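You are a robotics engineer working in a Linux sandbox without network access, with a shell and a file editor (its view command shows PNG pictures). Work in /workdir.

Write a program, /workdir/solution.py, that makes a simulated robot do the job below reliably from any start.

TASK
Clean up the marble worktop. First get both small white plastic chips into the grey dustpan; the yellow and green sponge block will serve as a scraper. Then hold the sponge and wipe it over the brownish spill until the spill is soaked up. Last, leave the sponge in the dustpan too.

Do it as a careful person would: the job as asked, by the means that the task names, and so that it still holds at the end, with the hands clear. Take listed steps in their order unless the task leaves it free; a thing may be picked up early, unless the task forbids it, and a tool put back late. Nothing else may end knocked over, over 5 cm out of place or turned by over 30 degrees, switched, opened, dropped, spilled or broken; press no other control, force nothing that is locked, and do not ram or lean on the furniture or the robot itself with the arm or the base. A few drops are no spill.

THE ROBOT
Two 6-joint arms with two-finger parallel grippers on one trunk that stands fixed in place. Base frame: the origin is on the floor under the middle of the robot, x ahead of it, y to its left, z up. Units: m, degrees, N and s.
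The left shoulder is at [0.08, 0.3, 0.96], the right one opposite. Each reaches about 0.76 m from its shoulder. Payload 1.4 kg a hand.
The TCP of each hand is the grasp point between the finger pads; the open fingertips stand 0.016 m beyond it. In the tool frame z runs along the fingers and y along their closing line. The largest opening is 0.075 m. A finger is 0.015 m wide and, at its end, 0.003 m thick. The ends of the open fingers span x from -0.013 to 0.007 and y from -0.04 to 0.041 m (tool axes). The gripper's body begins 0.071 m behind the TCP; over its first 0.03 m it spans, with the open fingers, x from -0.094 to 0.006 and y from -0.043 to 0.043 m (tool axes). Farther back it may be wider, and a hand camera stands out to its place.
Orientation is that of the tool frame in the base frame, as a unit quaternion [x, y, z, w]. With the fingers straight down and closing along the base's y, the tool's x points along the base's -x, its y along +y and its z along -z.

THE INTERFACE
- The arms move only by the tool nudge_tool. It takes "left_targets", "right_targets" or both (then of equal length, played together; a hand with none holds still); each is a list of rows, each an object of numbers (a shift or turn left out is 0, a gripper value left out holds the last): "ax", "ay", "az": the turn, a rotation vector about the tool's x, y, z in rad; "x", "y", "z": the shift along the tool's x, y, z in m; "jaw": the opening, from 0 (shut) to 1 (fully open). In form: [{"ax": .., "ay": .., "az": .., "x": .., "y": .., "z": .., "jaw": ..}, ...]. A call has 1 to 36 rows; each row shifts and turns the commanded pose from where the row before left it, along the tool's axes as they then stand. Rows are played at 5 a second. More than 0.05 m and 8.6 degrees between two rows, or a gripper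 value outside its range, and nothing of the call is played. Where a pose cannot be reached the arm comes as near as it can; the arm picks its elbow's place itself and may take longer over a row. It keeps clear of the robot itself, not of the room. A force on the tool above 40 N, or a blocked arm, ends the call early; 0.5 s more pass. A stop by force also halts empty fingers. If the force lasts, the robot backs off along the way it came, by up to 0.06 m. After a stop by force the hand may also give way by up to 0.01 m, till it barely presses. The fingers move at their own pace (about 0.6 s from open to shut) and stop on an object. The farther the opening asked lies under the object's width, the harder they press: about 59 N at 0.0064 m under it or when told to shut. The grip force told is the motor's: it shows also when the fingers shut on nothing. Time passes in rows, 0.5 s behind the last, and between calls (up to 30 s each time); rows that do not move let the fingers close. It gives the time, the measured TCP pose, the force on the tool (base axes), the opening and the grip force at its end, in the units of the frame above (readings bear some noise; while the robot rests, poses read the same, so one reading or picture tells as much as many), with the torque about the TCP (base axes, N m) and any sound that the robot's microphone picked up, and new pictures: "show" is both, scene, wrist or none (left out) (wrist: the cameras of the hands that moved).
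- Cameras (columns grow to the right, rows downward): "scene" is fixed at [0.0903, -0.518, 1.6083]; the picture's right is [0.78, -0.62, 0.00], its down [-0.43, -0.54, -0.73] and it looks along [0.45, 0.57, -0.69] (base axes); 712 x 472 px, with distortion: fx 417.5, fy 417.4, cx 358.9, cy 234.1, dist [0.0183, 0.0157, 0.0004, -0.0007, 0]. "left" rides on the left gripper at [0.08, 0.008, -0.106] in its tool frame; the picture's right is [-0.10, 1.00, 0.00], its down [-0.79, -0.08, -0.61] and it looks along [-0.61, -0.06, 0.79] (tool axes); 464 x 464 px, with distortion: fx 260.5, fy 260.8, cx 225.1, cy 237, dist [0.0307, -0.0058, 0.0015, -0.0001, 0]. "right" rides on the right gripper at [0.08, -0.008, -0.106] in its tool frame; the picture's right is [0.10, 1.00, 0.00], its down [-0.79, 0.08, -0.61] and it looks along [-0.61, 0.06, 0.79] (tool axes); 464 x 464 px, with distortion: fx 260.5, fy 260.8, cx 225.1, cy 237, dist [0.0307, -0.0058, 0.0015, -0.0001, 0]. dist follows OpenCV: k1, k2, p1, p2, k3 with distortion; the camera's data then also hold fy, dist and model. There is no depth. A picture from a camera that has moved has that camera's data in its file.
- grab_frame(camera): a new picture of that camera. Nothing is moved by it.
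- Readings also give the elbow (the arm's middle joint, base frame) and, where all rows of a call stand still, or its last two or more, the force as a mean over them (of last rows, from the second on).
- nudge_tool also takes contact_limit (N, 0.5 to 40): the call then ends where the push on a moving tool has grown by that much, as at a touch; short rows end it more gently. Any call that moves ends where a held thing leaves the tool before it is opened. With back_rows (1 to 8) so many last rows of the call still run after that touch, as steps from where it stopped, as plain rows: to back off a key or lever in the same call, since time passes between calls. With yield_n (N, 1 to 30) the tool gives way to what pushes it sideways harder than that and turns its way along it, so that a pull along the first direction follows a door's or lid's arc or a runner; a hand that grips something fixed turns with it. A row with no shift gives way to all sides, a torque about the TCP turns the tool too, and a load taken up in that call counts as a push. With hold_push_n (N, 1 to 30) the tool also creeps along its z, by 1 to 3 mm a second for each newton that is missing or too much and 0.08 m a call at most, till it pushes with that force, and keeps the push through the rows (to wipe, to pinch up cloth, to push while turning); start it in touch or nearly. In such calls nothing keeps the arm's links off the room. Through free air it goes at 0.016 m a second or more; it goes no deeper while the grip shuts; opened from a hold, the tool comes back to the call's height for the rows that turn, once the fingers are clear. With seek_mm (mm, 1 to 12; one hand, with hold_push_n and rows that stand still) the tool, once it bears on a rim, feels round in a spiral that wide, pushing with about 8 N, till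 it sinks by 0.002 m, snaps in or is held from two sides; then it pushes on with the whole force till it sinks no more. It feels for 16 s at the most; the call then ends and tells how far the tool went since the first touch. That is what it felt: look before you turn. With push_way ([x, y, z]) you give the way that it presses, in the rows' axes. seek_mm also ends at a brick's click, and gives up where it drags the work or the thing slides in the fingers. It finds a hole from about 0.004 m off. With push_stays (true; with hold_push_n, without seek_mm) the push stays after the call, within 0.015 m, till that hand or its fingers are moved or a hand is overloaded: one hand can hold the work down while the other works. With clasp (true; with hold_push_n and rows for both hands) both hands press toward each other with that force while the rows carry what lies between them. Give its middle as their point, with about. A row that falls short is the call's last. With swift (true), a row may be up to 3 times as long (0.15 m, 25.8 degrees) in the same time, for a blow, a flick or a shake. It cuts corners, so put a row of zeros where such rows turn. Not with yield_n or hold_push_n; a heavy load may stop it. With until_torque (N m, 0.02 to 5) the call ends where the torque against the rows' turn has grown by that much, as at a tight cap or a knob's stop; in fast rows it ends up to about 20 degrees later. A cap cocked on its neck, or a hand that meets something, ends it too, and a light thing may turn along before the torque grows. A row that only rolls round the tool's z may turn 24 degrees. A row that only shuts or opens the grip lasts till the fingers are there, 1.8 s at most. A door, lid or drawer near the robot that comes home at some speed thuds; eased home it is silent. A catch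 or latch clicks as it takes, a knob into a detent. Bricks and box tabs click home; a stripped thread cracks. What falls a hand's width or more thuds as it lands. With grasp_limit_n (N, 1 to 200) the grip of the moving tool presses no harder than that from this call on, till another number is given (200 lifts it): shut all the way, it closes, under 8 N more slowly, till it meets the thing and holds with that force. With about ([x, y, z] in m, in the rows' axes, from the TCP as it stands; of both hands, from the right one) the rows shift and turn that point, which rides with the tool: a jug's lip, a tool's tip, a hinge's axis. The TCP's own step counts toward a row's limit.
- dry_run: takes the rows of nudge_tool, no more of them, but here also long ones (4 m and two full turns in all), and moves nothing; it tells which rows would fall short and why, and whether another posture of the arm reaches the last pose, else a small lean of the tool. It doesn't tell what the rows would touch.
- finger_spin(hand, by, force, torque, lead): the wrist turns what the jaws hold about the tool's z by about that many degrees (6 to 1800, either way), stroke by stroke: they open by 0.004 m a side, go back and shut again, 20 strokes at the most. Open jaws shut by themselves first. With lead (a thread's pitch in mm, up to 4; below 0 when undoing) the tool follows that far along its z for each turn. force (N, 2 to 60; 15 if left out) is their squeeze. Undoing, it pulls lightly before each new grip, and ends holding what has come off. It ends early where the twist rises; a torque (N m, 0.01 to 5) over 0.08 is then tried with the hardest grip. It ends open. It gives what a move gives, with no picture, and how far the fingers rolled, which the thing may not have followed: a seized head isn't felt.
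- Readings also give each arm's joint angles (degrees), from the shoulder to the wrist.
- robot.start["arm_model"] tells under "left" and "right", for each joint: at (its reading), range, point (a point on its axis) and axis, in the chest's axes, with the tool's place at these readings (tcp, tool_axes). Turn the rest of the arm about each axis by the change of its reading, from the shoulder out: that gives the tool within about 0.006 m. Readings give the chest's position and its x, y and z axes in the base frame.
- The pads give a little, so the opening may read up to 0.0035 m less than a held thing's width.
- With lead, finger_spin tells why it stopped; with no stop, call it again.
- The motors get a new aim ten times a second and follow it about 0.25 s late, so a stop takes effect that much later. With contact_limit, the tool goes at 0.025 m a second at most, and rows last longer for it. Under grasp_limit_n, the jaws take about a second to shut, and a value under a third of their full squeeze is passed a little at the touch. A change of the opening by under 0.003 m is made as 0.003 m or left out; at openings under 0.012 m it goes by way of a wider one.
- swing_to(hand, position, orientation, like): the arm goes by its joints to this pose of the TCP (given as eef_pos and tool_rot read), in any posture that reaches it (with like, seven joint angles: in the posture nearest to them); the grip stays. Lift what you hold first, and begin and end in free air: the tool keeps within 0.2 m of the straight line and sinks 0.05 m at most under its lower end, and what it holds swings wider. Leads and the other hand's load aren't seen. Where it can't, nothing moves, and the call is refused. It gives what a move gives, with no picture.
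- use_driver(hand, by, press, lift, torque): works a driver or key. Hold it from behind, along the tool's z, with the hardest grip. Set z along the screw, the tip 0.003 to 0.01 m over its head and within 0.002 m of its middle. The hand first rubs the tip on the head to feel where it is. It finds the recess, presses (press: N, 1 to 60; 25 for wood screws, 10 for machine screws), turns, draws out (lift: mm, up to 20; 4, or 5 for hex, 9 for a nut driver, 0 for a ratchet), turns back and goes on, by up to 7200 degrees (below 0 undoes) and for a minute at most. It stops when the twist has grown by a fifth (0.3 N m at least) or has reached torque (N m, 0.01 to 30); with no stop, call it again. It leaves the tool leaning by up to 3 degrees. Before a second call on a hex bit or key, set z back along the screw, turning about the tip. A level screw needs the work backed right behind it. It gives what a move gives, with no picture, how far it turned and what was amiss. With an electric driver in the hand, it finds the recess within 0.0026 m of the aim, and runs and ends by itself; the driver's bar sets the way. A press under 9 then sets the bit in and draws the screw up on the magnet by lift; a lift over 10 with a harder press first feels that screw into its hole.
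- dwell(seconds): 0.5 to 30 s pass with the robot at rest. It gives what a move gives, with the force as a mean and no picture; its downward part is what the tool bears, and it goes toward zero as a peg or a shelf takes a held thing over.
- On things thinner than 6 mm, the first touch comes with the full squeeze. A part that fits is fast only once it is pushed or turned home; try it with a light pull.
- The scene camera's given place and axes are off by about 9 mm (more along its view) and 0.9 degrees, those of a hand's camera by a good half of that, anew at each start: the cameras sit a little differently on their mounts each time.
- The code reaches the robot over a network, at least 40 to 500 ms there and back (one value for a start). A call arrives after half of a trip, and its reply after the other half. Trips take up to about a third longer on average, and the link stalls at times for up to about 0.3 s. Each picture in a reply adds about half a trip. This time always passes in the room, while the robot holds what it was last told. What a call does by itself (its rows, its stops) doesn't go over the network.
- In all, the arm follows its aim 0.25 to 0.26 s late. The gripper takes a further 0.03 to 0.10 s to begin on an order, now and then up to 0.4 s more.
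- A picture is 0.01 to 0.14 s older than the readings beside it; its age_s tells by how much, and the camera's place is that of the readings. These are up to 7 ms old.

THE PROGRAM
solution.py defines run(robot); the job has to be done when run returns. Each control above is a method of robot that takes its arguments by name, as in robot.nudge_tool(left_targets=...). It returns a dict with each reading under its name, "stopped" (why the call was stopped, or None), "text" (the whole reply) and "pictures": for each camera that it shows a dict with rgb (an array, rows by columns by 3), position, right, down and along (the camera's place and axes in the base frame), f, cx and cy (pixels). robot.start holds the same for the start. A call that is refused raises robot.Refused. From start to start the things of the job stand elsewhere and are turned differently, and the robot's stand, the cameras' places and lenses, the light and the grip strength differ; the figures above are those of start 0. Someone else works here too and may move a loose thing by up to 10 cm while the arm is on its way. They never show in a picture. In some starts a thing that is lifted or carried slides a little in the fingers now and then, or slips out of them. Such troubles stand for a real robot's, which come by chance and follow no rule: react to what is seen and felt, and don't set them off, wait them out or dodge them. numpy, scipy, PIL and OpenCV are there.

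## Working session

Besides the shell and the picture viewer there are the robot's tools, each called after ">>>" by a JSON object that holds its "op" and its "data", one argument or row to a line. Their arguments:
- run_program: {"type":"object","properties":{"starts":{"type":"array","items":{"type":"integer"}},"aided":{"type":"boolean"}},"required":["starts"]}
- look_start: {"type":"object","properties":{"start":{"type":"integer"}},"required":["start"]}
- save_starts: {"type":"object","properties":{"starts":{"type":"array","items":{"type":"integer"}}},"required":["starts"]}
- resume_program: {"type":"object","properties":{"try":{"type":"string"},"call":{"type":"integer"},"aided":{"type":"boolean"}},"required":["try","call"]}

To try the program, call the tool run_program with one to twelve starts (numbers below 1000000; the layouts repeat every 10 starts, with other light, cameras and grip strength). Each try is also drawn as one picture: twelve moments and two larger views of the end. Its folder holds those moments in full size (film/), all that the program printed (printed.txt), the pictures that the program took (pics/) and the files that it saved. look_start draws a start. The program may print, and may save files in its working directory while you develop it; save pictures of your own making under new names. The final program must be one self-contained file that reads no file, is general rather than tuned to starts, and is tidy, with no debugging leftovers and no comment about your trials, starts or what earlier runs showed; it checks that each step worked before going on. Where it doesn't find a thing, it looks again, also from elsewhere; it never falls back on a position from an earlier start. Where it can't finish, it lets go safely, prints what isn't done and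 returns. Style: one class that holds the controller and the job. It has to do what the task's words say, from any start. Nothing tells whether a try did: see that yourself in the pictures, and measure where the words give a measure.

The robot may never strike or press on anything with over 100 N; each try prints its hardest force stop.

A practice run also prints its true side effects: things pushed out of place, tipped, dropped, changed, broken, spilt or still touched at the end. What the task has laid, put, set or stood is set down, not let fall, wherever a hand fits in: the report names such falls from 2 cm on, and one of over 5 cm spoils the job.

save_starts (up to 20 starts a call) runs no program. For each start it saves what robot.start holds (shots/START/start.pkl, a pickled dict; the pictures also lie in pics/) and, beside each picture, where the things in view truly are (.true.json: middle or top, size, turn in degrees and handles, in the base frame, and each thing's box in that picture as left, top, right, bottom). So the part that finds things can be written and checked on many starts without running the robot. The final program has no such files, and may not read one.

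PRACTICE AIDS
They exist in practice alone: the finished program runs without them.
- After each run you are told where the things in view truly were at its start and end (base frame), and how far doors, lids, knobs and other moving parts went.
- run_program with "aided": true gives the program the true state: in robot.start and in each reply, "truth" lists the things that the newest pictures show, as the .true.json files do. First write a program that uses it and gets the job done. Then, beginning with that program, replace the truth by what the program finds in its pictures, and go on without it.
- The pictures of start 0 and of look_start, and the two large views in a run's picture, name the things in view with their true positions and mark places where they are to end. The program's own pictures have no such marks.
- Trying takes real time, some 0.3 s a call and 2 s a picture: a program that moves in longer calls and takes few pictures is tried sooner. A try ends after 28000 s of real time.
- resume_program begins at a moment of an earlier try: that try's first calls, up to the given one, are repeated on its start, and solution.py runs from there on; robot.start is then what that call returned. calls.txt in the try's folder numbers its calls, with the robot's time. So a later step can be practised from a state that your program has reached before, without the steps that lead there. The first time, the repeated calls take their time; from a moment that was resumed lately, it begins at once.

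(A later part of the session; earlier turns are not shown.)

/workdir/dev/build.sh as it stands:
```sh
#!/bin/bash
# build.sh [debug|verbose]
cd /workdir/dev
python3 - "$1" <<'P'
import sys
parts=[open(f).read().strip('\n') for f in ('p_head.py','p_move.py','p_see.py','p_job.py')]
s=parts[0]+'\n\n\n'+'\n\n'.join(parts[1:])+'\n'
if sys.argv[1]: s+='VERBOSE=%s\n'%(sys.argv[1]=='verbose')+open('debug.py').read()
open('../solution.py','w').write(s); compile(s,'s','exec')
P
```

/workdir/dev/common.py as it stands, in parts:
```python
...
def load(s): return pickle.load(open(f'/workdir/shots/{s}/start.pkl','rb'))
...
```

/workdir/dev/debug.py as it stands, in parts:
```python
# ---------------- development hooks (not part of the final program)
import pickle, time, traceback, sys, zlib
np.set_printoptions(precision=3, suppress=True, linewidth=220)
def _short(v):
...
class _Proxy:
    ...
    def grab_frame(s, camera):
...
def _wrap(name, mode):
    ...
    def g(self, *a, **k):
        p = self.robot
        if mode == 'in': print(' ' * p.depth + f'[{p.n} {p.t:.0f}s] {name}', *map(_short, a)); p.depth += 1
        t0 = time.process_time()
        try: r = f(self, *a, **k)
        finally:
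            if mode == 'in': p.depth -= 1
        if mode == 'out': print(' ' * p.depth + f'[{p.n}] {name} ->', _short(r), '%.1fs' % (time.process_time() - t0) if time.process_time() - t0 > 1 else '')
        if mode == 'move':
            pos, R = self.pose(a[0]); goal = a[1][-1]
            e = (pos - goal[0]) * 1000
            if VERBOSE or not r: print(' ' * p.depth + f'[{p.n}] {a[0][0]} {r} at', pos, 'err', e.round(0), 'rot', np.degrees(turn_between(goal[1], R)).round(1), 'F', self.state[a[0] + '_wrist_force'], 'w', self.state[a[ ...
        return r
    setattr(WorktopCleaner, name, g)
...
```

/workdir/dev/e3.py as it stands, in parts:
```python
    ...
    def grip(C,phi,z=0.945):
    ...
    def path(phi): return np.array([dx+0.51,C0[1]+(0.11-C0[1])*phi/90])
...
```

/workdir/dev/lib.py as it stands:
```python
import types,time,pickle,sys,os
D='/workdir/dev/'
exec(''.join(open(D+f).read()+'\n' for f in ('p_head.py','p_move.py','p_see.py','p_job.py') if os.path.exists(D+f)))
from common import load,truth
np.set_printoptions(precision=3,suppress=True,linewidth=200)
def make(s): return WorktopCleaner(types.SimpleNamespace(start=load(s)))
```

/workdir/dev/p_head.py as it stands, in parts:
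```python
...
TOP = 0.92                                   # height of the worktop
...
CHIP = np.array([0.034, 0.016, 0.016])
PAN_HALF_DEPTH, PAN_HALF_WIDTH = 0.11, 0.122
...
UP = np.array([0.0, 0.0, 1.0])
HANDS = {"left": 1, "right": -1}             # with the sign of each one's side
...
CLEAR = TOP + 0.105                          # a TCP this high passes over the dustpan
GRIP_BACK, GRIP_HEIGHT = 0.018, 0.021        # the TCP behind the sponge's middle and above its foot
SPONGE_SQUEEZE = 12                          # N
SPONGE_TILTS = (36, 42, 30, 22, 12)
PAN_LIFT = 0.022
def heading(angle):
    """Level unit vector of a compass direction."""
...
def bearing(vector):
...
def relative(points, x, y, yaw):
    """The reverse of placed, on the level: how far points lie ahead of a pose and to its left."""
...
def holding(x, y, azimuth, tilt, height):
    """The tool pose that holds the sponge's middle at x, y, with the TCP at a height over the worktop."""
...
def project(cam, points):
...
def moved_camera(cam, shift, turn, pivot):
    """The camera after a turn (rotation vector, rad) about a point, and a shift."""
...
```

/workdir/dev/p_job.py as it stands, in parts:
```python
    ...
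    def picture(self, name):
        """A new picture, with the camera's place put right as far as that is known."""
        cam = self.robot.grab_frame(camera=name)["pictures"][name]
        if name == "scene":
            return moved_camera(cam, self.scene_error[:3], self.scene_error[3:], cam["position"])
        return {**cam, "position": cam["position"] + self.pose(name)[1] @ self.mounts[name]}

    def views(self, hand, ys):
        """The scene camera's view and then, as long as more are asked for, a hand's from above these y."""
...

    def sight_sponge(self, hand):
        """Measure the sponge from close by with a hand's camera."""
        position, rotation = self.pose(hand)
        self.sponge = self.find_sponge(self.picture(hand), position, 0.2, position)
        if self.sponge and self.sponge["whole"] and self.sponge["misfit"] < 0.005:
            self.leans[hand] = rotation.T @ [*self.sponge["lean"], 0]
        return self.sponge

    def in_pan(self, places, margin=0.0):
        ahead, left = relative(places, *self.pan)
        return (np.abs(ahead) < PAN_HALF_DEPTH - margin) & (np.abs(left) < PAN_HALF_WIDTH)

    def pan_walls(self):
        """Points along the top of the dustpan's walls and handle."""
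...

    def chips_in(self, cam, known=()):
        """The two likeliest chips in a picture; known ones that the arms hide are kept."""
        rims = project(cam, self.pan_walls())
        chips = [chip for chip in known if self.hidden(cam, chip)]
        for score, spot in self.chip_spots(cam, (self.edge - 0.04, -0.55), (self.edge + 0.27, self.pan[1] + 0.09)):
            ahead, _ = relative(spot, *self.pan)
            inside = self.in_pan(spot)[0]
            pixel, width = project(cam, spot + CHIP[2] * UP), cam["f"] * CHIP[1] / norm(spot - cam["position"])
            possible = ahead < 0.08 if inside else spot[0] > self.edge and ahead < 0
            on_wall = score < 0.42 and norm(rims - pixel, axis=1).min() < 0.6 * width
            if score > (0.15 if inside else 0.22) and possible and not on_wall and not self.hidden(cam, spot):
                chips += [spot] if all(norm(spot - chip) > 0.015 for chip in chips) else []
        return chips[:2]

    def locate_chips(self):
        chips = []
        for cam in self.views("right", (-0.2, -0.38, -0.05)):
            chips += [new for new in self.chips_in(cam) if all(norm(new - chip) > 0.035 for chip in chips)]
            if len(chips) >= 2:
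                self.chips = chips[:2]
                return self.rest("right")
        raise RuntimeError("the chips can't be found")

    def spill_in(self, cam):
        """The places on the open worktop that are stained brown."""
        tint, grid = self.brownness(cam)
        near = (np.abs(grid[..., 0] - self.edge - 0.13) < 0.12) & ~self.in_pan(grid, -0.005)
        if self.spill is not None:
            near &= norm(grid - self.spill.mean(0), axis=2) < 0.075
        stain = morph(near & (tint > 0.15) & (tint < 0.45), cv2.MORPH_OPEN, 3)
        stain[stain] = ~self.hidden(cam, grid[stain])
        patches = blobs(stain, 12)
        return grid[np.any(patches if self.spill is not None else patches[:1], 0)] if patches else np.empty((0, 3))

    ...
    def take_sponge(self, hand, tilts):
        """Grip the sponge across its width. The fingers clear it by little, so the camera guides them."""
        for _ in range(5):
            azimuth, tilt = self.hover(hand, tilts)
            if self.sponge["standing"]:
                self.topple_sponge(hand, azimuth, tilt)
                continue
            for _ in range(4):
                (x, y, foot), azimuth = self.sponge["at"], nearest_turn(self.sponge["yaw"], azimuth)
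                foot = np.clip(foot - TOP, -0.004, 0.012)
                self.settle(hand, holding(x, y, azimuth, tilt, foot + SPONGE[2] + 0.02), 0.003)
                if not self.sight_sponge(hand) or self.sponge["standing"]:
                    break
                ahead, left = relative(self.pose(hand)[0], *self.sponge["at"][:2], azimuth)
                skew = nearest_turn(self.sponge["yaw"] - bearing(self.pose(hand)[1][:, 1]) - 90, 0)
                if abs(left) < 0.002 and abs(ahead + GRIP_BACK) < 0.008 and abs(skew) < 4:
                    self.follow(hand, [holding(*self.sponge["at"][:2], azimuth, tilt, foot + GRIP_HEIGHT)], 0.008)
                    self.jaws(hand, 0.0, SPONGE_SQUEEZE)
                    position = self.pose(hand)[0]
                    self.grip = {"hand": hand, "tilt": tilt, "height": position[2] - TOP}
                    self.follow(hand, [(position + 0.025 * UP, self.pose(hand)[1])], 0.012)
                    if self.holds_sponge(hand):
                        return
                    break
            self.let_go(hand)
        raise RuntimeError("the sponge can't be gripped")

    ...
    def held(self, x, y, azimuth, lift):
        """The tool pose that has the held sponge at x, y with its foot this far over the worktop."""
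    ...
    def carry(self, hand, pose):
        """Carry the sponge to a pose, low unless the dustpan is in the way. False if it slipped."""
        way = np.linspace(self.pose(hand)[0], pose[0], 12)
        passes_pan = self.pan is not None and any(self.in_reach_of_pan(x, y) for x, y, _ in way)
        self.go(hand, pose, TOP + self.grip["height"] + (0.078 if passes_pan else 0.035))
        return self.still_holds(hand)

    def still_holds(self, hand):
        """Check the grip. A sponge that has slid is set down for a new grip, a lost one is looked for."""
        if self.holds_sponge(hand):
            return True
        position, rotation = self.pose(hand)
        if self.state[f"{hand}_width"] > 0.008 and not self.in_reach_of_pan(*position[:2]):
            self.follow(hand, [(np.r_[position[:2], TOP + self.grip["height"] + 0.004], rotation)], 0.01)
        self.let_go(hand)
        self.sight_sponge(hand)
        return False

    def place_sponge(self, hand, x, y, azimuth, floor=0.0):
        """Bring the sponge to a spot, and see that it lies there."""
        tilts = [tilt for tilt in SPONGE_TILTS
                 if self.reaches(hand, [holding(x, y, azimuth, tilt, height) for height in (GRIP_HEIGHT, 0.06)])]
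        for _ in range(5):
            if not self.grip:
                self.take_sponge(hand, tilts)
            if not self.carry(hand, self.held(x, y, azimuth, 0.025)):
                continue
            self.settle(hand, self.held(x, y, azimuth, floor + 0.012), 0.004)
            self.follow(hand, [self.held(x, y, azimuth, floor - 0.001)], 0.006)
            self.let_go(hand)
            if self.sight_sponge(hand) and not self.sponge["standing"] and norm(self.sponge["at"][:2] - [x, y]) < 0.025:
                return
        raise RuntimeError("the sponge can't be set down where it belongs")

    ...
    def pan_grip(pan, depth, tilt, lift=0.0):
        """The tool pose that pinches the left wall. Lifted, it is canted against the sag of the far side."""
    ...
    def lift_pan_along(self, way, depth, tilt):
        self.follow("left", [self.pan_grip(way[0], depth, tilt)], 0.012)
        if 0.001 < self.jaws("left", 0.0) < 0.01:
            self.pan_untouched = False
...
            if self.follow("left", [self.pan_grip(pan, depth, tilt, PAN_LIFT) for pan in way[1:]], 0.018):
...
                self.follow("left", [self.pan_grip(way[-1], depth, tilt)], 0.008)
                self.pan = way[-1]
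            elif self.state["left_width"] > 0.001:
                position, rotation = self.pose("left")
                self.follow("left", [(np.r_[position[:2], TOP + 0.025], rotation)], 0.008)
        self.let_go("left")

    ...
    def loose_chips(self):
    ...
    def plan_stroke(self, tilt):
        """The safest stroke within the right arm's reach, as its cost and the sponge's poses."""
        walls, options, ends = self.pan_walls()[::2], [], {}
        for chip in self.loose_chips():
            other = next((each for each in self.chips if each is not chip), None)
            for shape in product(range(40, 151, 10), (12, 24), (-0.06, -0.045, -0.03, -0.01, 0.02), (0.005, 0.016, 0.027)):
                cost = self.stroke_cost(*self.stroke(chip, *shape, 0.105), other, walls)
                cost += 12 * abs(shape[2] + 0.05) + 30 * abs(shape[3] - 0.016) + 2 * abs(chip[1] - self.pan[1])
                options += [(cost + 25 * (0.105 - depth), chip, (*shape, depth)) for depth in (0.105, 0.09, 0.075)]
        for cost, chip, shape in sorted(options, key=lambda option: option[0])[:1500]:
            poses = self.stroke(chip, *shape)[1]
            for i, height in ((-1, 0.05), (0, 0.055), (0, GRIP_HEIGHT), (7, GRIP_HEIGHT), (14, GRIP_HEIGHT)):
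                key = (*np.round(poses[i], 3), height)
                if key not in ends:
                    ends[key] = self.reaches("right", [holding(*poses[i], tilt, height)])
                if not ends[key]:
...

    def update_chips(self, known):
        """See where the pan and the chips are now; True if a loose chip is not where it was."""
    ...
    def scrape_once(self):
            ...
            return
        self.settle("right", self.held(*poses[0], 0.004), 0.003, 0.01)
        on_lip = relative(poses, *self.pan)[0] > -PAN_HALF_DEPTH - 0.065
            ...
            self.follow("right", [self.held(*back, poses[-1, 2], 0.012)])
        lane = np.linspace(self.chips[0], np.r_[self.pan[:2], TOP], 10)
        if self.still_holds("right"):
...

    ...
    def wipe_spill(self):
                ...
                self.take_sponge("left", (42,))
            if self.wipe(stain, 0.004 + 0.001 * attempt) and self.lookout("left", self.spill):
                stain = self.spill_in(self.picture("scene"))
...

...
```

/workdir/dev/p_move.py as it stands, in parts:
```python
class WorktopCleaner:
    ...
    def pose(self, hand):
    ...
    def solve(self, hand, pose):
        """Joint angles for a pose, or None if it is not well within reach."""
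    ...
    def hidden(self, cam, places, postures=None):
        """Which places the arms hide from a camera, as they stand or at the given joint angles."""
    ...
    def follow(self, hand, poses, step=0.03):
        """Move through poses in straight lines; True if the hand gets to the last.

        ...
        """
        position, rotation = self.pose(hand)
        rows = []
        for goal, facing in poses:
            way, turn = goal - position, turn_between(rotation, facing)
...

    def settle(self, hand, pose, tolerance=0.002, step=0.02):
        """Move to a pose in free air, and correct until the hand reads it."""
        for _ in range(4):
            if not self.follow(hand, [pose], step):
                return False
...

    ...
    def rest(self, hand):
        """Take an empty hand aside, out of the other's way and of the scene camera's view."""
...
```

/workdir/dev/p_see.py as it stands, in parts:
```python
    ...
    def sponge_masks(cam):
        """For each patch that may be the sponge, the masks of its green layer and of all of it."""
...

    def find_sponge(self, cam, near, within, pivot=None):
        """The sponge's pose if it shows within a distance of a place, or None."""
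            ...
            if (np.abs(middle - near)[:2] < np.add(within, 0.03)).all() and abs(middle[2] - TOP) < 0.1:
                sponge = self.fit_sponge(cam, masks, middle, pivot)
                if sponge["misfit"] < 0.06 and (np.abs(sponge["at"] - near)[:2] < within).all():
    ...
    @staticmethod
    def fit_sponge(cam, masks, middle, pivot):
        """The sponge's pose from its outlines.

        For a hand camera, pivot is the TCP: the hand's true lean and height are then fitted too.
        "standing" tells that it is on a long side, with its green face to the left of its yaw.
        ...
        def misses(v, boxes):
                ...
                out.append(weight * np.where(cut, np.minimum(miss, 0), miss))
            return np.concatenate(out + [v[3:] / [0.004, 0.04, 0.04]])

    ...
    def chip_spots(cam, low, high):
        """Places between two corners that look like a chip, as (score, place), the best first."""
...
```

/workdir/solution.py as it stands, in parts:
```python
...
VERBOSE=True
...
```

View /tmp/v.png

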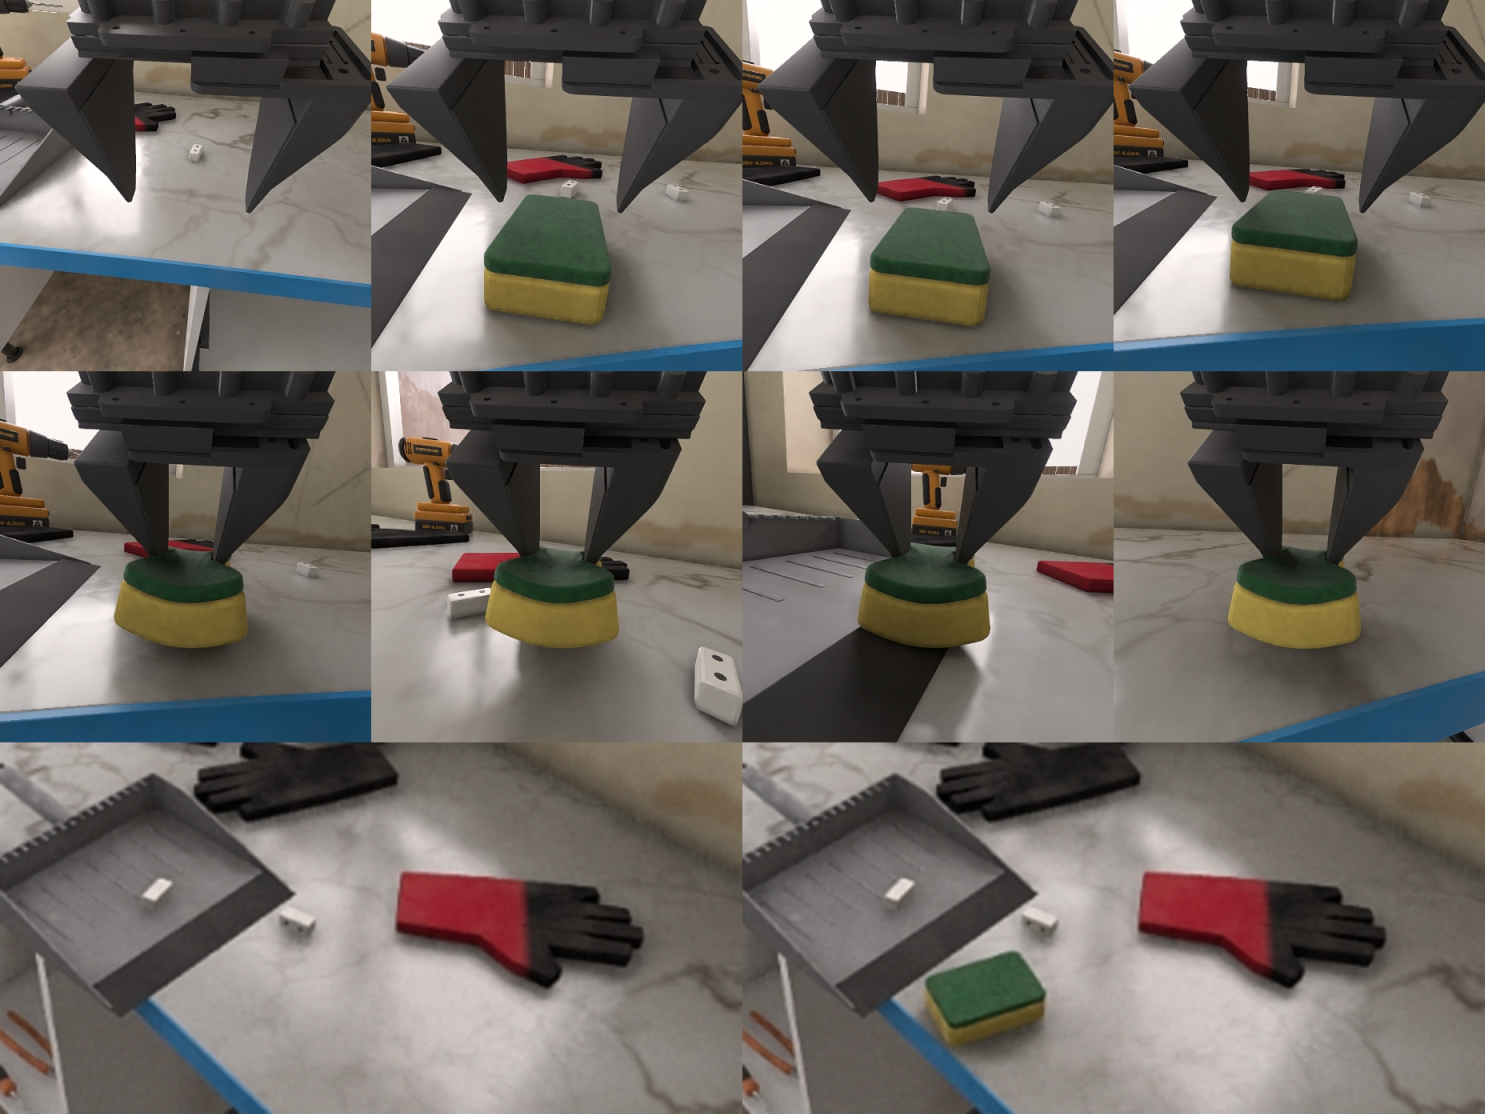

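```bash
cd /workdir/dev; cat > a2.py <<'E'
from lib import *
import lib
lib.JOINT_MARGIN=0; lib.ELBOW_LEAST=0
run=sys.argv[1]; s=int(run.split('start')[1]); j=make(s%60 if s<60 else s%10)
log=pickle.load(open(run+'/log.pkl','rb'))
import matplotlib
E
cat > a2.py <<'E'
from lib import *
import lib
lib.JOINT_MARGIN=0; lib.ELBOW_LEAST=0
run=sys.argv[1]; s=int(run.split('start')[1]); j=make(s%60 if s<60 else s%10)
log=pickle.load(open(run+'/log.pkl','rb'))
aim={h:j.pose(h) for h in HANDS}; qm={h:j.solve(h,aim[h]) for h in HANDS}; out=[]
for e in log:
    if e[0]!='move': continue
    _,n,h,k,o=e; p,R=aim[h]; qs=[j.solve(h,(p,R))]
    for r in k[h+'_targets']:
        p=p+R@[r.get(a,0) for a in 'xyz']; R=R@cv2.Rodrigues(np.array([r.get(a,0.) for a in ('ax','ay','az')]))[0]
        qs.append(j.solve(h,(p,R)))
    aim[h]=p,R; j.state.update(o); m=j.pose(h); q=j.solve(h,m)
    if q is None or qs[-1] is None or qs[-2] is None: print(n,'unsolved',(m[0]-p)*1000); continue
    lag=np.degrees(qs[-1]-q); mv=np.degrees(q-qm[h]); last=np.degrees(qs[-1]-qs[-2]); qm[h]=q
    out.append((n,h,lag,mv,last,np.degrees(q),m[0],o[h+'_width']))
    if len(sys.argv)>2 and int(sys.argv[2])<=n<=int(sys.argv[3]): print(n,h[0],'lag',lag.round(2),'moved',mv.round(1),'d',((m[0]-p)*1000).round(0))
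pickle.dump(out,open('/tmp/lag.pkl','wb'))
for h in HANDS:
  for i in range(6):
    D=[(x[2][i],np.sign(x[4][i]),np.hypot(x[6][0]-0.06,x[6][1]-0.3*HANDS[h])) for x in out if x[1]==h and abs(x[3][i])>1 and x[3][i]*x[4][i]>0 and abs(x[4][i])>0.2 and not 0.001<x[7]<0.005]
    D=np.array(D); A=np.c_[D[:,1],np.ones(len(D)),D[:,2]-0.45]; c=np.linalg.lstsq(A,D[:,0],rcond=None)[0]
    print(h,i,len(D),'delta %.2f off %.2f slope %.2f resid %.2f'%(*c,(A@c-D[:,0]).std()))
E
python3 a2.py ../runs/008_start0 114 160
```

```text
79 unsolved [-2.07   1.993 -0.671]
114 r lag [-0.    0.49 -0.36 -0.34  0.15  0.05] moved [ 98.3  39.  -38.2 -11.3  28.5  38.6] d [-3. -1.  1.]
115 r lag [-0.14  0.01 -0.43  0.35  0.32  0.  ] moved [ -0.2  -0.1   9.6 -10.1  -0.2  -0.3] d [-1.  2. -2.]
117 r lag [-0.27 -0.32 -0.47  0.31 -0.04 -0.3 ] moved [-0.6  0.1  3.8 -3.7  0.1 -0.6] d [-1.  2. -5.]
119 r lag [-0.27  0.06  0.47 -0.38 -0.34 -0.11] moved [-0.5  0.1  4.7 -6.  -0.3 -0.8] d [-0.  2.  3.]
120 r lag [-0.14  0.2   0.33  0.49 -0.26  0.09] moved [-0.1 -0.1  0.1 -0.9 -0.1 -0.2] d [2. 2. 5.]
121 r lag [-0.13 -0.17 -0.86  0.52 -0.18 -0.06] moved [-0.  -0.  -3.9  5.5 -0.1  0.1] d [-1. -0. -6.]
124 r lag [-0.11 -0.17 -0.74  0.37 -0.23  0.1 ] moved [-0.  -0.1 -4.7  4.8  0.1 -0.2] d [-1. -0. -5.]
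125 r lag [ 0.04  2.17 -3.05  0.92 -0.3   0.01] moved [-25.5  19.7 -31.8   2.2 -37.6 -46.6] d [-5. -2.  4.]
126 r lag [ 0.14  1.24 -1.5   0.3   0.01 -0.16] moved [ 0.1  2.5 -1.5 -0.4 -0.2 -0.1] d [-3. -2.  3.]
128 r lag [ 0.12 -0.82  2.4  -1.43  0.22 -0.16] moved [ 0.1 -0.6  6.7 -6.3  0.1 -0.2] d [ 2. -0.  4.]
129 r lag [ 0.13 -0.02  0.48  1.07  0.4  -0.13] moved [-0.  -2.5  5.  -3.8  0.  -0. ] d [5. 1. 5.]
130 r lag [ 0.18  0.39 -0.4   2.28  0.54 -0.15] moved [-0.   0.1 -0.5  1.   0.   0.1] d [7. 1. 6.]
131 r lag [ 0.52 -0.21  0.95  1.12 -1.54  0.29] moved [ 6.2 -1.1  1.5  0.7  2.4  0.1] d [10. -8.  6.]
132 r lag [ 0.63 -0.23  0.83  1.   -0.54  0.81] moved [ 7.2 -3.9  6.7 -3.6  0.1  3.5] d [ 9. -5.  5.]
133 r lag [ 0.8   0.36 -0.62  1.51 -1.08  0.86] moved [ 9.6 -1.3  2.  -0.6 10.7 10.7] d [ 9. -9.  3.]
134 r lag [ 0.28  0.51  0.33 -0.15 -0.09  0.16] moved [ 6.6  2.8 -6.4  4.2  2.5  5.1] d [ 2. -2.  7.]
135 r lag [ 0.62  1.35 -0.4   0.3  -0.09  0.73] moved [ 2.   1.5 -1.9 -0.2  3.   0.9] d [ 4. -6. 11.]
136 r lag [-0.27  0.98 -0.2   0.66 -1.04 -0.05] moved [-0.4  0.1 -0.2  0.3 -0.1  0. ] d [ 1.  1. 10.]
138 r lag [-0.27  0.33  0.34 -0.26 -0.65  0.01] moved [-0.   1.8 -8.1  7.3 -0.4 -0.1] d [-1.  1.  5.]
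139 r lag [-0.17 -0.57 -0.08 -0.08 -0.25 -0.24] moved [-65.9 -23.8  38.9 -15.2 -12.4 -14.2] d [ 0.  1. -5.]
140 r lag [-0.42 -0.64  0.12 -0.53 -0.66 -0.27] moved [-0.  -1.5  1.5 -1.   0.1 -0. ] d [-0.  2. -6.]
143 r lag [-0.11  0.55 -0.09 -0.03 -0.6  -0.32] moved [ 17.2  21.7 -37.2  15.4 -10.3 -11.9] d [-1. -0.  4.]
144 r lag [ 0.05  0.69  0.04 -0.01 -0.69 -0.21] moved [-0.   1.2  0.7 -0.8 -0.2 -0.1] d [-0. -2.  7.]
146 r lag [ 0.24  0.26  1.04 -0.57 -0.29  0.03] moved [-0.  -0.2  6.3 -5.8 -0.5 -0.1] d [ 1. -4.  8.]
147 r lag [ 0.65 -0.39  1.44  0.89 -0.65  0.61] moved [ 6.9 -5.2  9.8 -6.8  5.   4.8] d [ 8. -9.  7.]
148 r lag [ 0.61 -0.35  1.15  0.7  -0.56  0.61] moved [ 8.9 -3.8  5.3 -0.7  4.2  6.2] d [ 8. -7.  6.]
149 r lag [ 0.47 -0.28  0.88  0.66 -0.97  0.4 ] moved [ 6.6 -0.8  1.5 -1.   4.2  4.1] d [ 7. -6.  5.]
150 r lag [ 0.24  0.69 -0.29  0.49 -0.28  0.28] moved [ 8.6  0.  -0.6  0.8  3.4  5. ] d [ 2. -3.  5.]
151 r lag [ 0.41  1.   -0.67  0.9  -0.01  0.69] moved [ 7.7  4.1 -6.4  2.1  4.5  4. ] d [ 3. -4.  7.]
152 r lag [ 0.44  1.32  0.22  0.93 -0.54  0.32] moved [ 6.7  4.7 -9.7  4.8  4.3  5. ] d [ 7. -3. 16.]
153 r lag [ 0.38  2.74 -1.21  3.35 -0.88  0.51] moved [  7.7   8.9 -15.8   7.1   4.6   5.6] d [11.  1. 27.]
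154 r lag [-0.28  1.4   0.6   3.68 -1.38 -0.37] moved [-0.9  0.5 -0.2  1.1 -0.4 -0.4] d [12. 10. 25.]
156 r lag [-0.18 -0.66  1.09  1.29 -0.52 -0.19] moved [-0.1 -1.7  0.6  5.1 -0.9 -0.2] d [5. 6. 3.]
157 r lag [-0.21 -0.28 -0.06 -0.37 -0.52 -0.19] moved [-69.7 -28.7  41.3 -16.4 -17.  -23.3] d [-1.  1. -3.]
158 r lag [-0.13 -0.48  0.34 -0.71 -0.47  0.17] moved [-0.1 -0.8  4.2 -5.  -1.4  0.9] d [-1.  0. -3.]
left 0 16 delta 0.16 off -0.03 slope -0.82 resid 0.24
left 1 23 delta 0.76 off 0.23 slope -0.15 resid 0.43
left 2 44 delta 0.61 off -0.53 slope -1.37 resid 0.53
left 3 41 delta 0.40 off 0.22 slope 0.21 resid 0.34
left 4 12 delta 0.41 off 0.03 slope -0.41 resid 0.19
left 5 14 delta 0.38 off 0.01 slope -0.57 resid 0.24
right 0 26 delta 0.17 off 0.08 slope 1.16 resid 0.21
right 1 30 delta 0.64 off 0.25 slope 1.25 resid 0.49
right 2 47 delta 0.52 off -0.07 slope 1.17 resid 0.71
right 3 42 delta 0.48 off 0.18 slope 2.74 resid 0.81
right 4 22 delta 0.15 off -0.25 slope -1.75 resid 0.41
right 5 22 delta 0.28 off 0.11 slope 0.56 resid 0.22
```

```bash
cd /workdir/dev; cat >> lib.py <<'E'
import glob,json
def pics(run):
    """(call number, camera name, cam, truth) for each grab of a debug run"""
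    log=pickle.load(open(run+'/log.pkl','rb')); files=[f for f in sorted(glob.glob(run+'/pics/*.png'),key=lambda f:int(os.path.basename(f).split('_')[0])) if not os.path.basename(f).startswith('000')]
    st={}; out=[]; it=iter(files)
    for e in log:
        if e[0]=='move': st=e[4]
        else: out.append((e[1],e[2],{**e[3],'rgb':cv2.imread(next(it))[...,::-1].copy()},e[4],st))
    return out
E
cat > a3.py <<'E'
from lib import *
P=pics('../runs/008_start0'); j=make(0); err=np.array([-0.001,0.003,-0.008,-0.008,0.008,-0.013])
ref=None
for n,name,cam,T,st in P:
    sp=[t for t in T if t['name']=='sponge']
    if name=='scene' and n>130:
        cam=moved_camera(cam,err[:3],err[3:],cam['position']); print(n,[('%.2f'%s,p[:2]) for s,p in j.chip_spots(cam,(0.40,-0.55),(0.71,0.2))[:9]])
    if name!='scene' and sp:
        c=np.array(sp[0]['corners']); m=c.mean(0)
        if ref is None: ref=c-m
        Rr,_=Rotation.align_vectors(c-m,ref); j.state.update(st); p,R=j.pose(name); az=bearing(R[:,1])-90; up=Rr.apply(UP)
        if st[name+'_width']<0.06: print(n,name,'tcp',p,'rel',np.round(np.array(relative(m,*p[:2],az)).ravel()*1000),round((sp[0]['centre'][2]-p[2])*1000),'nose down %.1f left down %.1f'%(np.degrees(up@heading(az)),np.degrees(up@heading(az+90))),sp[0]['top_z'])
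E
python3 a3.py
```

```text
10 left tcp [0.429 0.297 1.027] rel [ 98. 141.] -91 nose down 0.0 left down -0.0 0.952
16 right tcp [ 0.428 -0.3    1.025] rel [ 98. 738.] -89 nose down 0.0 left down -0.0 0.952
41 left tcp [0.516 0.421 0.958] rel [22.  1.] -7 nose down -8.7 left down 27.4 0.971
45 left tcp [0.5   0.447 0.966] rel [21.  2.] -7 nose down -9.1 left down 26.1 0.978
91 left tcp [0.501 0.445 0.952] rel [18.  4.] -8 nose down -5.1 left down 24.3 0.964
95 left tcp [ 0.492 -0.073  0.972] rel [18. -7.] -9 nose down -17.9 left down -3.1 0.983
122 right tcp [ 0.496 -0.089  0.966] rel [10.  1.] -17 nose down -16.7 left down -2.7 0.969
127 right tcp [ 0.642 -0.208  0.981] rel [10.  0.] -19 nose down -0.0 left down 18.0 0.982
137 right tcp [0.527 0.043 0.962] rel [11. -0.] -18 nose down -3.5 left down 20.2 0.963
141 right tcp [ 0.496 -0.522  0.98 ] rel [9. 2.] -22 nose down -15.8 left down -2.9 0.978
142 [('0.46', array([ 0.65, -0.3 ])), ('0.28', array([0.532, 0.092])), ('0.07', array([ 0.655, -0.411])), ('0.07', array([ 0.553, -0.345])), ('0.07', array([ 0.45 , -0.451])), ('0.07', array([ 0.695, -0.436])), ('0.06', array([ 0.448, -0.013])), ('0.06', array([ 0.405, -0.316]))]
145 right tcp [ 0.628 -0.377  0.984] rel [10. -1.] -21 nose down -1.0 left down 18.4 0.983
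155 right tcp [0.526 0.074 0.963] rel [13.  2.] -16 nose down -6.0 left down 13.0 0.969
159 right tcp [ 0.496 -0.524  0.98 ] rel [10.  1.] -21 nose down -17.4 left down -3.2 0.979
160 [('0.29', array([0.529, 0.12 ])), ('0.19', array([0.618, 0.008])), ('0.07', array([ 0.452, -0.463])), ('0.06', array([ 0.442, -0.012])), ('0.06', array([ 0.552, -0.348])), ('0.06', array([ 0.465, -0.299])), ('0.06', array([ 0.653, -0.417])), ('0.06', array([ 0.694, -0.442])), ('0.05', array([ 0.403, -0.317]))]
163 right tcp [ 0.486 -0.045  0.981] rel [13. -1.] -16 nose down -20.0 left down -3.4 0.985
171 [('0.29', array([0.529, 0.12 ])), ('0.28', array([ 0.449, -0.006])), ('0.26', array([0.529, 0.004])), ('0.21', array([0.544, 0.   ])), ('0.19', array([0.618, 0.008]))]
182 right tcp [ 0.487 -0.048  0.975] rel [12.  1.] -20 nose down -16.4 left down -2.9 0.974
183 [('0.27', array([ 0.452, -0.003])), ('0.22', array([0.472, 0.07 ])), ('0.22', array([0.616, 0.007])), ('0.16', array([0.581, 0.004]))]
```

```bash
cd /workdir/dev; python3 - <<'E'
s=open('p_see.py').read()
s=s.replace("def find_sponge(self, cam, near, within, pivot=None):","def find_sponge(self, cam, near, within, pivot=None, play=0.02):")
s=s.replace("self.fit_sponge(cam, masks, middle, pivot)","self.fit_sponge(cam, masks, middle, pivot, play)").replace("def fit_sponge(cam, masks, middle, pivot):","def fit_sponge(cam, masks, middle, pivot, play):")
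s=s.replace("[v[3:] / [0.004, 0.04, 0.04]]","[v[3:] / [0.004, play, play]]")
s=s.replace("the hand's true lean and height are then fitted too.","its true height is then fitted too, and its lean\n        within about the play (rad).")
open('p_see.py','w').write(s)
s=open('p_job.py').read()
a=s.index('    def sight_sponge'); b=s.index('    def in_pan')
s=s[:a]+'''    def sight_sponge(self, hand):
        """Measure the sponge with a hand's camera. From high enough, that also tells how the hand leans."""
        position, rotation = self.pose(hand)
        high = position[2] > TOP + 0.062
        self.sponge = self.find_sponge(self.picture(hand), position, 0.2, position, 0.02 if high else 0.002)
        if high and self.sponge and self.sponge["whole"] and self.sponge["misfit"] < 0.005:
            self.leans[hand] += rotation.T @ [*self.sponge["lean"], 0]
        return self.sponge

'''+s[b:]
s=s.replace('''        return {**cam, "position": cam["position"] + self.pose(name)[1] @ self.mounts[name]}
''','''        position, rotation = self.pose(name)
        return moved_camera(cam, rotation @ self.mounts[name], rotation @ self.leans[name], position)
''')
s=s.replace('''                position, rotation = self.pose(hand)
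                yield moved_camera(self.picture(hand), 0, rotation @ self.leans[hand], position)
''','''                yield self.picture(hand)
''')
s=s.replace('''                    self.follow(hand, [holding(*self.sponge["at"][:2], azimuth, tilt, foot + GRIP_HEIGHT)], 0.008)
''','''                    self.settle(hand, holding(*self.sponge["at"][:2], azimuth, tilt, foot + GRIP_HEIGHT), 0.003, 0.008, 2)
''')
s=s.replace('"height": position[2] - TOP}','"height": position[2] - TOP + DROOP}')
s=s.replace("self.follow(hand, [(position + 0.025 * UP, self.pose(hand)[1])], 0.012)","self.follow(hand, [(position + 0.035 * UP, self.pose(hand)[1])], 0.012)")
s=s.replace("floor + 0.012), 0.004)","floor + 0.008), 0.004)").replace("floor - 0.001)","floor - 0.005)").replace('self.grip["height"] + 0.004]','self.grip["height"] - 0.002]')
s=s.replace("(0.078 if passes_pan else 0.035)","(0.074 if passes_pan else 0.032)")
s=s.replace("(0.005, 0.016, 0.027)","(-0.01, 0.002, 0.014, 0.025)").replace("30 * abs(shape[3] - 0.016)","40 * abs(shape[3] - 0.002)")
a=s.index('        self.settle("right", self.held(*poses[0]'); b=s.index('        lane = np.linspace')
s=s[:a]+'''        self.settle("right", self.held(*poses[0], 0.003), 0.003, 0.01)
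        on_lip = relative(poses, *self.pan)[0] > -PAN_HALF_DEPTH - 0.02
        length = np.cumsum(norm(np.diff(poses[1:, :2], axis=0), axis=1))
        for leg in [[1], *np.split(np.arange(2, len(poses)), np.flatnonzero(np.diff(length // 0.06)) + 1)]:
            lift = max(0.003 + 0.003 * on_lip[leg[-1]], self.pose("right")[0][2] - TOP - self.grip["height"] - 0.003)
            if not self.follow("right", [self.held(*poses[i], lift) for i in leg[::-2][::-1]], 0.014):
                break
        else:
            back = poses[-1, :2] - 0.015 * heading(poses[-1, 2] + 90)[:2]
            self.follow("right", [self.held(*back, poses[-1, 2], 0.015)])
'''+s[b:]
a=s.index('    def chips_in'); b=s.index('    def spill_in')
s=s[:a]+'''    def chips_in(self, cam, known=()):
        """The two likeliest chips in a picture; known ones that the arms hide are kept."""
        rims = project(cam, self.pan_walls())
        sponge = next((np.argwhere(whole)[::7, ::-1] for _, whole in self.sponge_masks(cam)), rims)
        chips = [chip for chip in known if self.hidden(cam, chip)]
        for score, spot in self.chip_spots(cam, (self.edge - 0.04, -0.55), (self.edge + 0.27, self.pan[1] + 0.09)):
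            ahead = relative(spot, *self.pan)[0]
            possible = ahead < 0.08 if self.in_pan(spot) else spot[0] > self.edge + 0.008 and ahead < 0
            pixel, width = project(cam, spot + CHIP[2] * UP), cam["f"] * CHIP[1] / norm(spot - cam["position"])
            crowded = min(norm(rims - pixel, axis=1).min() / 0.6, norm(sponge - pixel, axis=1).min() / 1.8) < width
            if score > (0.4 if crowded else 0.13) and possible and not self.hidden(cam, spot):
                chips += [spot] if all(norm(spot - chip) > 0.015 for chip in chips) else []
        return chips[:2]

    def locate_chips(self):
        """Look until two chips are seen, if need be with the right hand's camera too."""
        self.rest("right")
        self.chips = []
        for cam in self.views("right", (-0.05, -0.22, -0.4)):
            self.chips += [new for new in self.chips_in(cam) if all(norm(new - chip) > 0.035 for chip in self.chips)]
            if len(self.chips) >= 2:
                break
        self.chips = self.chips[:2]
        self.rest("right")

'''+s[b:]
s=s.replace('''                self.rest("right")
                self.update_chips([])
                if not self.loose_chips():
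                    return
''','''                self.rest("right")
                if len(self.chips) < 2:
                    self.locate_chips()
                if not self.loose_chips():
                    return
''')
s=s.replace("0.004 + 0.001 * attempt","0.008 + 0.001 * attempt")
s=s.replace('self.follow("left", [self.pan_grip(way[0], depth, tilt, PAN_LIFT)], 0.008)','self.settle("left", self.pan_grip(way[0], depth, tilt, PAN_LIFT), 0.005, 0.008, 2)')
s=s.replace('''                self.follow("left", [self.pan_grip(way[-1], depth, tilt, PAN_LIFT)])
                self.follow("left", [self.pan_grip(way[-1], depth, tilt)], 0.008)
''','''                self.settle("left", self.pan_grip(way[-1], depth, tilt), 0.005, 0.008, 2)
''')
open('p_job.py','w').write(s)
s=open('p_move.py').read()
s=s.replace("def settle(self, hand, pose, tolerance=0.002, step=0.02):","def settle(self, hand, pose, tolerance, step=0.02, tries=4):").replace("for _ in range(4):\n            if not self.follow","for _ in range(tries):\n            if not self.follow")
open('p_move.py','w').write(s)
s=open('p_head.py').read()
s=s.replace("GRIP_BACK, GRIP_HEIGHT = 0.018, 0.021 ","GRIP_BACK, GRIP_HEIGHT = 0.012, 0.022 ").replace("SPONGE_SQUEEZE = 12 ","DROOP = 0.005                                # how much lower the sponge hangs once it is lifted\nSPONGE_SQUEEZE = 12 ")
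open('p_head.py','w').write(s)
s=open('debug.py').read()
s=s.replace("""            e = (pos - goal[0]) * 1000
""","""            e = (pos - goal[0]) * 1000
            if PROBE and sys._getframe(1).f_code.co_name in ('scrape_once', 'wipe', 'lift_pan_along'): p.grab_frame('scene')
""").replace("import pickle, time, traceback, sys, zlib","import pickle, time, traceback, sys\nPROBE = VERBOSE")
open('debug.py','w').write(s)
E
./build.sh verbose
```

```text
(no output)
```

>>> {"op": "run_program", "data": {
  "starts": [0,6,8],
  "aided": true
}}

```text
start 0: the program ran to its end; ended at 354 s after 267 calls; force stops 0; side effects: dustpan was pushed out of place; picture: runs/009_start0/film.png
truly, at the start (base frame, m): corner block middle [0.648, -0.13, 0.928], turned 149.0 degrees; dustpan middle [0.628, 0.04, 0.952], turned -180.0 degrees; corner block middle [0.648, -0.298, 0.928], turned 171.0 degrees; sponge middle [0.528, 0.438, 0.936]; top near drawer runner middle [0.705, -0.356, 0.818], slid to 0.0 (shut 0.0, open 0.4)
truly, at the end (base frame, m): corner block middle [0.527, 0.133, 0.932], turned -143.0 degrees; dustpan middle [0.512, 0.182, 0.952], turned -87.0 degrees; corner block middle [0.527, 0.113, 0.932], turned -143.0 degrees; sponge middle [0.515, 0.453, 0.936]
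truly, parts that move: top near drawer runner slides from 0 (shut) to 400 (open) mm: 0 at the start, 0 to 0 on the way, 0 at the end; worktop drill trigger slides from 0 (shut) to 7 (open) mm: -0 at the start, -0 to -0 on the way, -0 at the end; middle near drawer runner slides from 0 (shut) to 400 (open) mm: 0 at the start, 0 to 0 on the way, 0 at the end; worktop drill direction switch slides from -4 (shut) to 4 (open) mm: 4 at the start, 4 to 4 on the way, 4 at the end
-0.049  0.977] err [1. 0. 4.] rot [ 0.  -0.5  0.2] F [4.1, -4.0, 1.9] w 0.0749
  [249] l True at [ 0.49  -0.049  0.974] err [0. 0. 1.] rot [ 0.2 -0.2  0.1] F [4.9, -5.1, 1.9] w 0.0749
  [250] sight_sponge -> {at=[ 0.501 -0.052  0.921], yaw=163.1, misfit=0.00209, standing=False, lean=[0.001 0.   ], whole=True} 
  [251] l True at [ 0.49  -0.049  0.943] err [ 1. -0. -1.] rot [-0.1  0.2 -0.1] F [10.0, -10.3, 2.6] w 0.0749
  [252] jaws -> 0.0402 
  [253] l True at [ 0.49  -0.05   0.987] err [ 1. -1.  8.] rot [ 0.3 -0.7 -0.2] F [-7.2, 6.7, -3.5] w 0.0374
      TRUE sponge [0.5, -0.06, 0.98]   0.999
IOU 1.0 14151 6661
  [254] holds_sponge -> True 
 [255] l True at [ 0.482 -0.042  1.01 ] err [  3.  -1. -14.] rot [-0.4  0.9  0.2] F [10.7, -9.3, 3.5] w 0.0374
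 [256] l True at [0.498 0.451 1.024] err [-3.  3.  1.] rot [ 0.3  0.4 -0.8] F [-2.6, -1.8, -2.0] w 0.0374
 [257] l True at [0.501 0.448 0.976] err [0. 0. 2.] rot [ 0.1 -0.  -0. ] F [6.1, 2.0, 3.2] w 0.0374
     TRUE sponge [0.513, 0.454, 0.969]   0.988
IOU 0.9725324269959076 14287 6885
 [258] holds_sponge -> True 
 [259] l True at [0.501 0.448 0.962] err [-0.  0.  5.] rot [ 0.3 -0.3  0. ] F [4.1, 2.5, 1.2] w 0.0374
 [260] l True at [0.5   0.447 0.957] err [-1. -1. -1.] rot [-0.2 -0.   0.3] F [-0.2, 0.7, 0.6] w 0.0374
 [261] l True at [0.502 0.447 0.951] err [ 1. -1.  7.] rot [-0.2 -0.6  0.3] F [-0.4, 0.4, 1.9] w 0.0374
 [261 346s] let_go left
  [262] jaws -> 0.0749 
  [263] l True at [0.502 0.448 0.985] err [ -0.   0. -10.] rot [ 0.1  0.9 -0.2] F [-2.8, 0.0, -3.2] w 0.0749
     TRUE sponge [0.515, 0.453, 0.936]   0.952
 [264] sight_sponge -> {at=[0.516 0.45  0.921], yaw=10.06, misfit=0.001317, standing=False, lean=[-0.     0.015], whole=True} 
[264 349s] move_pan [ 0.571  0.038 -0.25 ] [0.516 0.11 ]
 [265] l True at [0.502 0.447 1.03 ] err [ 1. -1.  5.] rot [-0.1 -0.9  0.2] F [-5.4, -1.9, -4.2] w 0.0749
 [266] l True at [0.168 0.53  1.027] err [3. 4. 2.] rot [-0.1 -0.2  0.3] F [2.5, 1.8, 3.2] w 0.0749
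 [267] find_pan -> [ 0.517  0.124 93.   ] 
Stopped: the dustpan is out of reach. Not done: put the dustpan back; wipe up the spill; leave the sponge in the dustpan.
mounts {'left': array([-0.003, -0.004, -0.001]), 'right': array([-0.006, -0.   ,  0.002])} leans {'left': array([-0.496, -2.531,  0.321]), 'right': array([ 1.775, -3.72 , -1.41 ])} scene [-0.001  0.003 -0.008 -0.008  0.008 -0.014] edge 0.4427500000000001 undone ['put the dustpan back', 'wipe up the spill', 'leave the sponge in the dustpan'] time 353.9

start 6: the program ran to its end; ended at 28 s after 20 calls; force stops 0; side effects: none; picture: runs/009_start6/film.png
truly, at the start (base frame, m): corner block middle [0.658, -0.285, 0.928], turned -128.0 degrees; dustpan middle [0.628, -0.01, 0.952], turned -180.0 degrees; corner block middle [0.463, -0.243, 0.928], turned -43.0 degrees; sponge middle [0.576, 0.402, 0.936]; work glove middle [0.746, 0.373, 0.929]
truly, at the end (base frame, m): corner block middle [0.658, -0.285, 0.928], turned -128.0 degrees; dustpan middle [0.628, -0.01, 0.952], turned -180.0 degrees; corner block middle [0.463, -0.243, 0.928], turned -43.0 degrees; sponge middle [0.576, 0.402, 0.936]
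[1] l True at [0.308 0.299 0.994] err [ 1. -0. -6.] rot [0.  0.8 0.1] F [-0.3, 0.7, -3.7] w 0.075
[2] l True at [0.307 0.3   1.019] err [-1.  0.  3.] rot [-0.  -0.5 -0.1] F [0.1, -0.7, -2.4] w 0.075
[3] l True at [0.167 0.526 1.028] err [ 1. -1.  3.] rot [0.4 0.3 0.6] F [3.4, 3.0, 2.5] w 0.075
[4] r True at [ 0.305 -0.297  0.998] err [ 0.  0. -2.] rot [-0.   0.7  0. ] F [-0.7, -0.2, -2.6] w 0.075
[5] r True at [ 0.304 -0.298  1.02 ] err [-1. -1.  0.] rot [ 0.  -0.2  0.1] F [-0.9, 0.6, -1.8] w 0.075
[6] r True at [ 0.167 -0.528  1.026] err [ 2. -1.  1.] rot [-0.1  0.3  0.1] F [2.1, -2.3, 1.0] w 0.075
    TRUE corner [0.658, -0.285, 0.928] -128.0 0 [0.92, 0.936]
    TRUE dustpa [0.628, -0.01, 0.952] -180.0 0 [0.92, 0.984] C=[ 0.567 -0.01   0.952]
    TRUE corner [0.463, -0.243, 0.928] -43.0 0 [0.92, 0.936]
    TRUE sponge [0.576, 0.402, 0.936]   0.952
[7] find_edge -> [-0.005  0.445] 
[7 10s] align_hand_camera left
 [8] l True at [0.425 0.302 1.024] err [ 0.  2. -1.] rot [-0.4 -0.4 -1.1] F [-7.0, 1.6, -5.9] w 0.075
 [9] jaws -> 0.0151 
 [11] jaws -> 0.0745 
[13] l True at [0.168 0.529 1.028] err [3. 2. 3.] rot [0.2 0.6 0.7] F [2.5, 2.4, 3.3] w 0.0745
[13 19s] align_hand_camera right
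 [14] r True at [ 0.425 -0.299  1.027] err [-0.  1.  2.] rot [-0.2 -0.6 -0.3] F [-7.1, -1.0, -4.0] w 0.075
 [15] jaws -> 0.0153 
 [17] jaws -> 0.075 
[19] r True at [ 0.165 -0.526  1.025] err [-1.  0.  0.] rot [0.5 0.3 0.3] F [2.6, -1.3, 3.8] w 0.075
[19 28s] align_scene_camera left
 [20] sponge_in -> {at=[0.58  0.434 0.92 ], yaw=129.7, misfit=0.003868, standing=False, lean=[0. 0.], whole=True} 
Stopped: the sponge is out of reach. Not done: scrape the chips into the dustpan; put the dustpan back; wipe up the spill; leave the sponge in the dustpan.
mounts {'left': array([ 0.001, -0.003, -0.005]), 'right': array([-0.007,  0.004,  0.002])} leans {'left': array([0., 0., 0.]), 'right': array([0., 0., 0.])} scene [0. 0. 0. 0. 0. 0.] edge 0.4447500000000001 undone ['scrape the chips into the dustpan', 'put the dustpan back', 'wipe up the spill', 'leave the sponge in the dustpan'] time 28.0

start 8: the program ran to its end; ended at 302 s after 196 calls; force stops 0; side effects: dustpan was pushed out of place; picture: runs/009_start8/film.png
truly, at the start (base frame, m): corner block middle [0.52, -0.132, 0.928], turned 75.0 degrees; dustpan middle [0.628, 0.04, 0.952], turned -180.0 degrees; corner block middle [0.544, -0.175, 0.928], turned 11.0 degrees; sponge middle [0.496, 0.41, 0.936]; top near drawer runner middle [0.705, -0.356, 0.818], slid to 0.0 (shut 0.0, open 0.4)
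truly, at the end (base frame, m): corner block middle [0.429, 0.17, 0.934], turned -173.0 degrees; dustpan middle [0.496, 0.289, 0.952], turned -91.0 degrees; corner block middle [0.464, 0.183, 0.933], turned 35.0 degrees; sponge middle [0.512, -0.446, 0.936]
truly, parts that move: top near drawer runner slides from 0 (shut) to 400 (open) mm: 0 at the start, 0 to 0 on the way, 0 at the end; worktop drill trigger slides from 0 (shut) to 7 (open) mm: -0 at the start, -0 to -0 on the way, -0 at the end; worktop drill direction switch slides from -4 (shut) to 4 (open) mm: 4 at the start, 4 to 4 on the way, 4 at the end
.93] 21.0 81 [0.92, 0.941]
     TRUE sponge [0.493, 0.083, 0.939]   0.958
 [180] r True at [0.488 0.078 0.952] err [-4.  2.  1.] rot [-0.5  0.6  0.3] F [-3.2, -6.5, -2.7] w 0.0359
     TRUE corner [0.433, 0.154, 0.935] -167.0 10 [0.925, 0.945]
     TRUE corner [0.467, 0.168, 0.935] 43.0 95 [0.925, 0.945]
     TRUE sponge [0.475, 0.129, 0.944]   0.963
 [182] r True at [0.469 0.123 0.958] err [-3.  1.  4.] rot [-0.6  0.3 -0.1] F [-8.2, -11.4, -3.6] w 0.0359
     TRUE corner [0.429, 0.17, 0.934] -173.0 14 [0.925, 0.944]
     TRUE corner [0.464, 0.183, 0.933] 35.0 90 [0.924, 0.941]
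     TRUE sponge [0.473, 0.143, 0.945]   0.963
 [184] r True at [0.466 0.138 0.958] err [ 2. -0.  3.] rot [ 0.1 -0.5  0.1] F [-5.1, -8.2, -2.8] w 0.0359
     TRUE sponge [0.472, 0.137, 0.943]   0.961
 [186] r True at [0.467 0.129 0.957] err [-3.  4. -7.] rot [0.2 0.1 0.1] F [7.7, 9.7, 3.1] w 0.0359
IOU 0.906588626117219 12363 4458
 [187] holds_sponge -> True 
 [187 284s] lookout right <(12, 3)>
  [188] r True at [0.456 0.115 0.966] err [ -1.  -3. -15.] rot [ 0.8  2.3 -0.6] F [9.2, 11.4, 2.8] w 0.0359
  [189] r True at [ 0.505 -0.446  0.978] err [ 1.  1. -2.] rot [-1.2  0.   1.2] F [6.8, -3.0, 2.3] w 0.0359
      TRUE sponge [0.511, -0.447, 0.967]   0.987
IOU 0.9230644507498986 11979 4142
  [190] holds_sponge -> True 
 [191] find_pan -> [ 0.499  0.227 89.75 ] 
 [191] chips_in -> ([0.435 0.166 0.92 ], [0.47  0.178 0.92 ]) 
[191 291s] scrape_once
 [191] plan_stroke -> (inf, None) 1.2s
Stopped: a chip is out of reach. Not done: scrape the chips into the dustpan; put the dustpan back; wipe up the spill; leave the sponge in the dustpan.
[192] r True at [ 0.506 -0.447  0.957] err [ 1. -1. 10.] rot [ 0.  -1.3 -0.1] F [3.8, -1.2, 2.4] w 0.0359
[192 295s] let_go right
 [193] jaws -> 0.0749 
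 [194] r True at [ 0.504 -0.447  0.982] err [ -1.  -0. -13.] rot [-0.1  1.3  0.1] F [-2.8, 2.7, -4.0] w 0.0749
[195] r True at [ 0.506 -0.447  1.027] err [ 2. -0.  2.] rot [ 0.1 -0.5  0. ] F [3.5, -0.4, -0.9] w 0.0749
[196] r True at [ 0.169 -0.53   1.029] err [ 4. -4.  4.] rot [-0.7 -0.8  0. ] F [2.1, -1.5, 0.3] w 0.0749
mounts {'left': array([ 0.004, -0.003, -0.004]), 'right': array([ 0.006,  0.   , -0.005])} leans {'left': array([ 0.503, -1.978, -0.442]), 'right': array([ 1.789, -3.984, -1.385])} scene [ 0.004 -0.01  -0.003 -0.    -0.001 -0.01 ] edge 0.4452500000000001 undone ['scrape the chips into the dustpan', 'put the dustpan back', 'wipe up the spill', 'leave the sponge in the dustpan'] time 302.4
```

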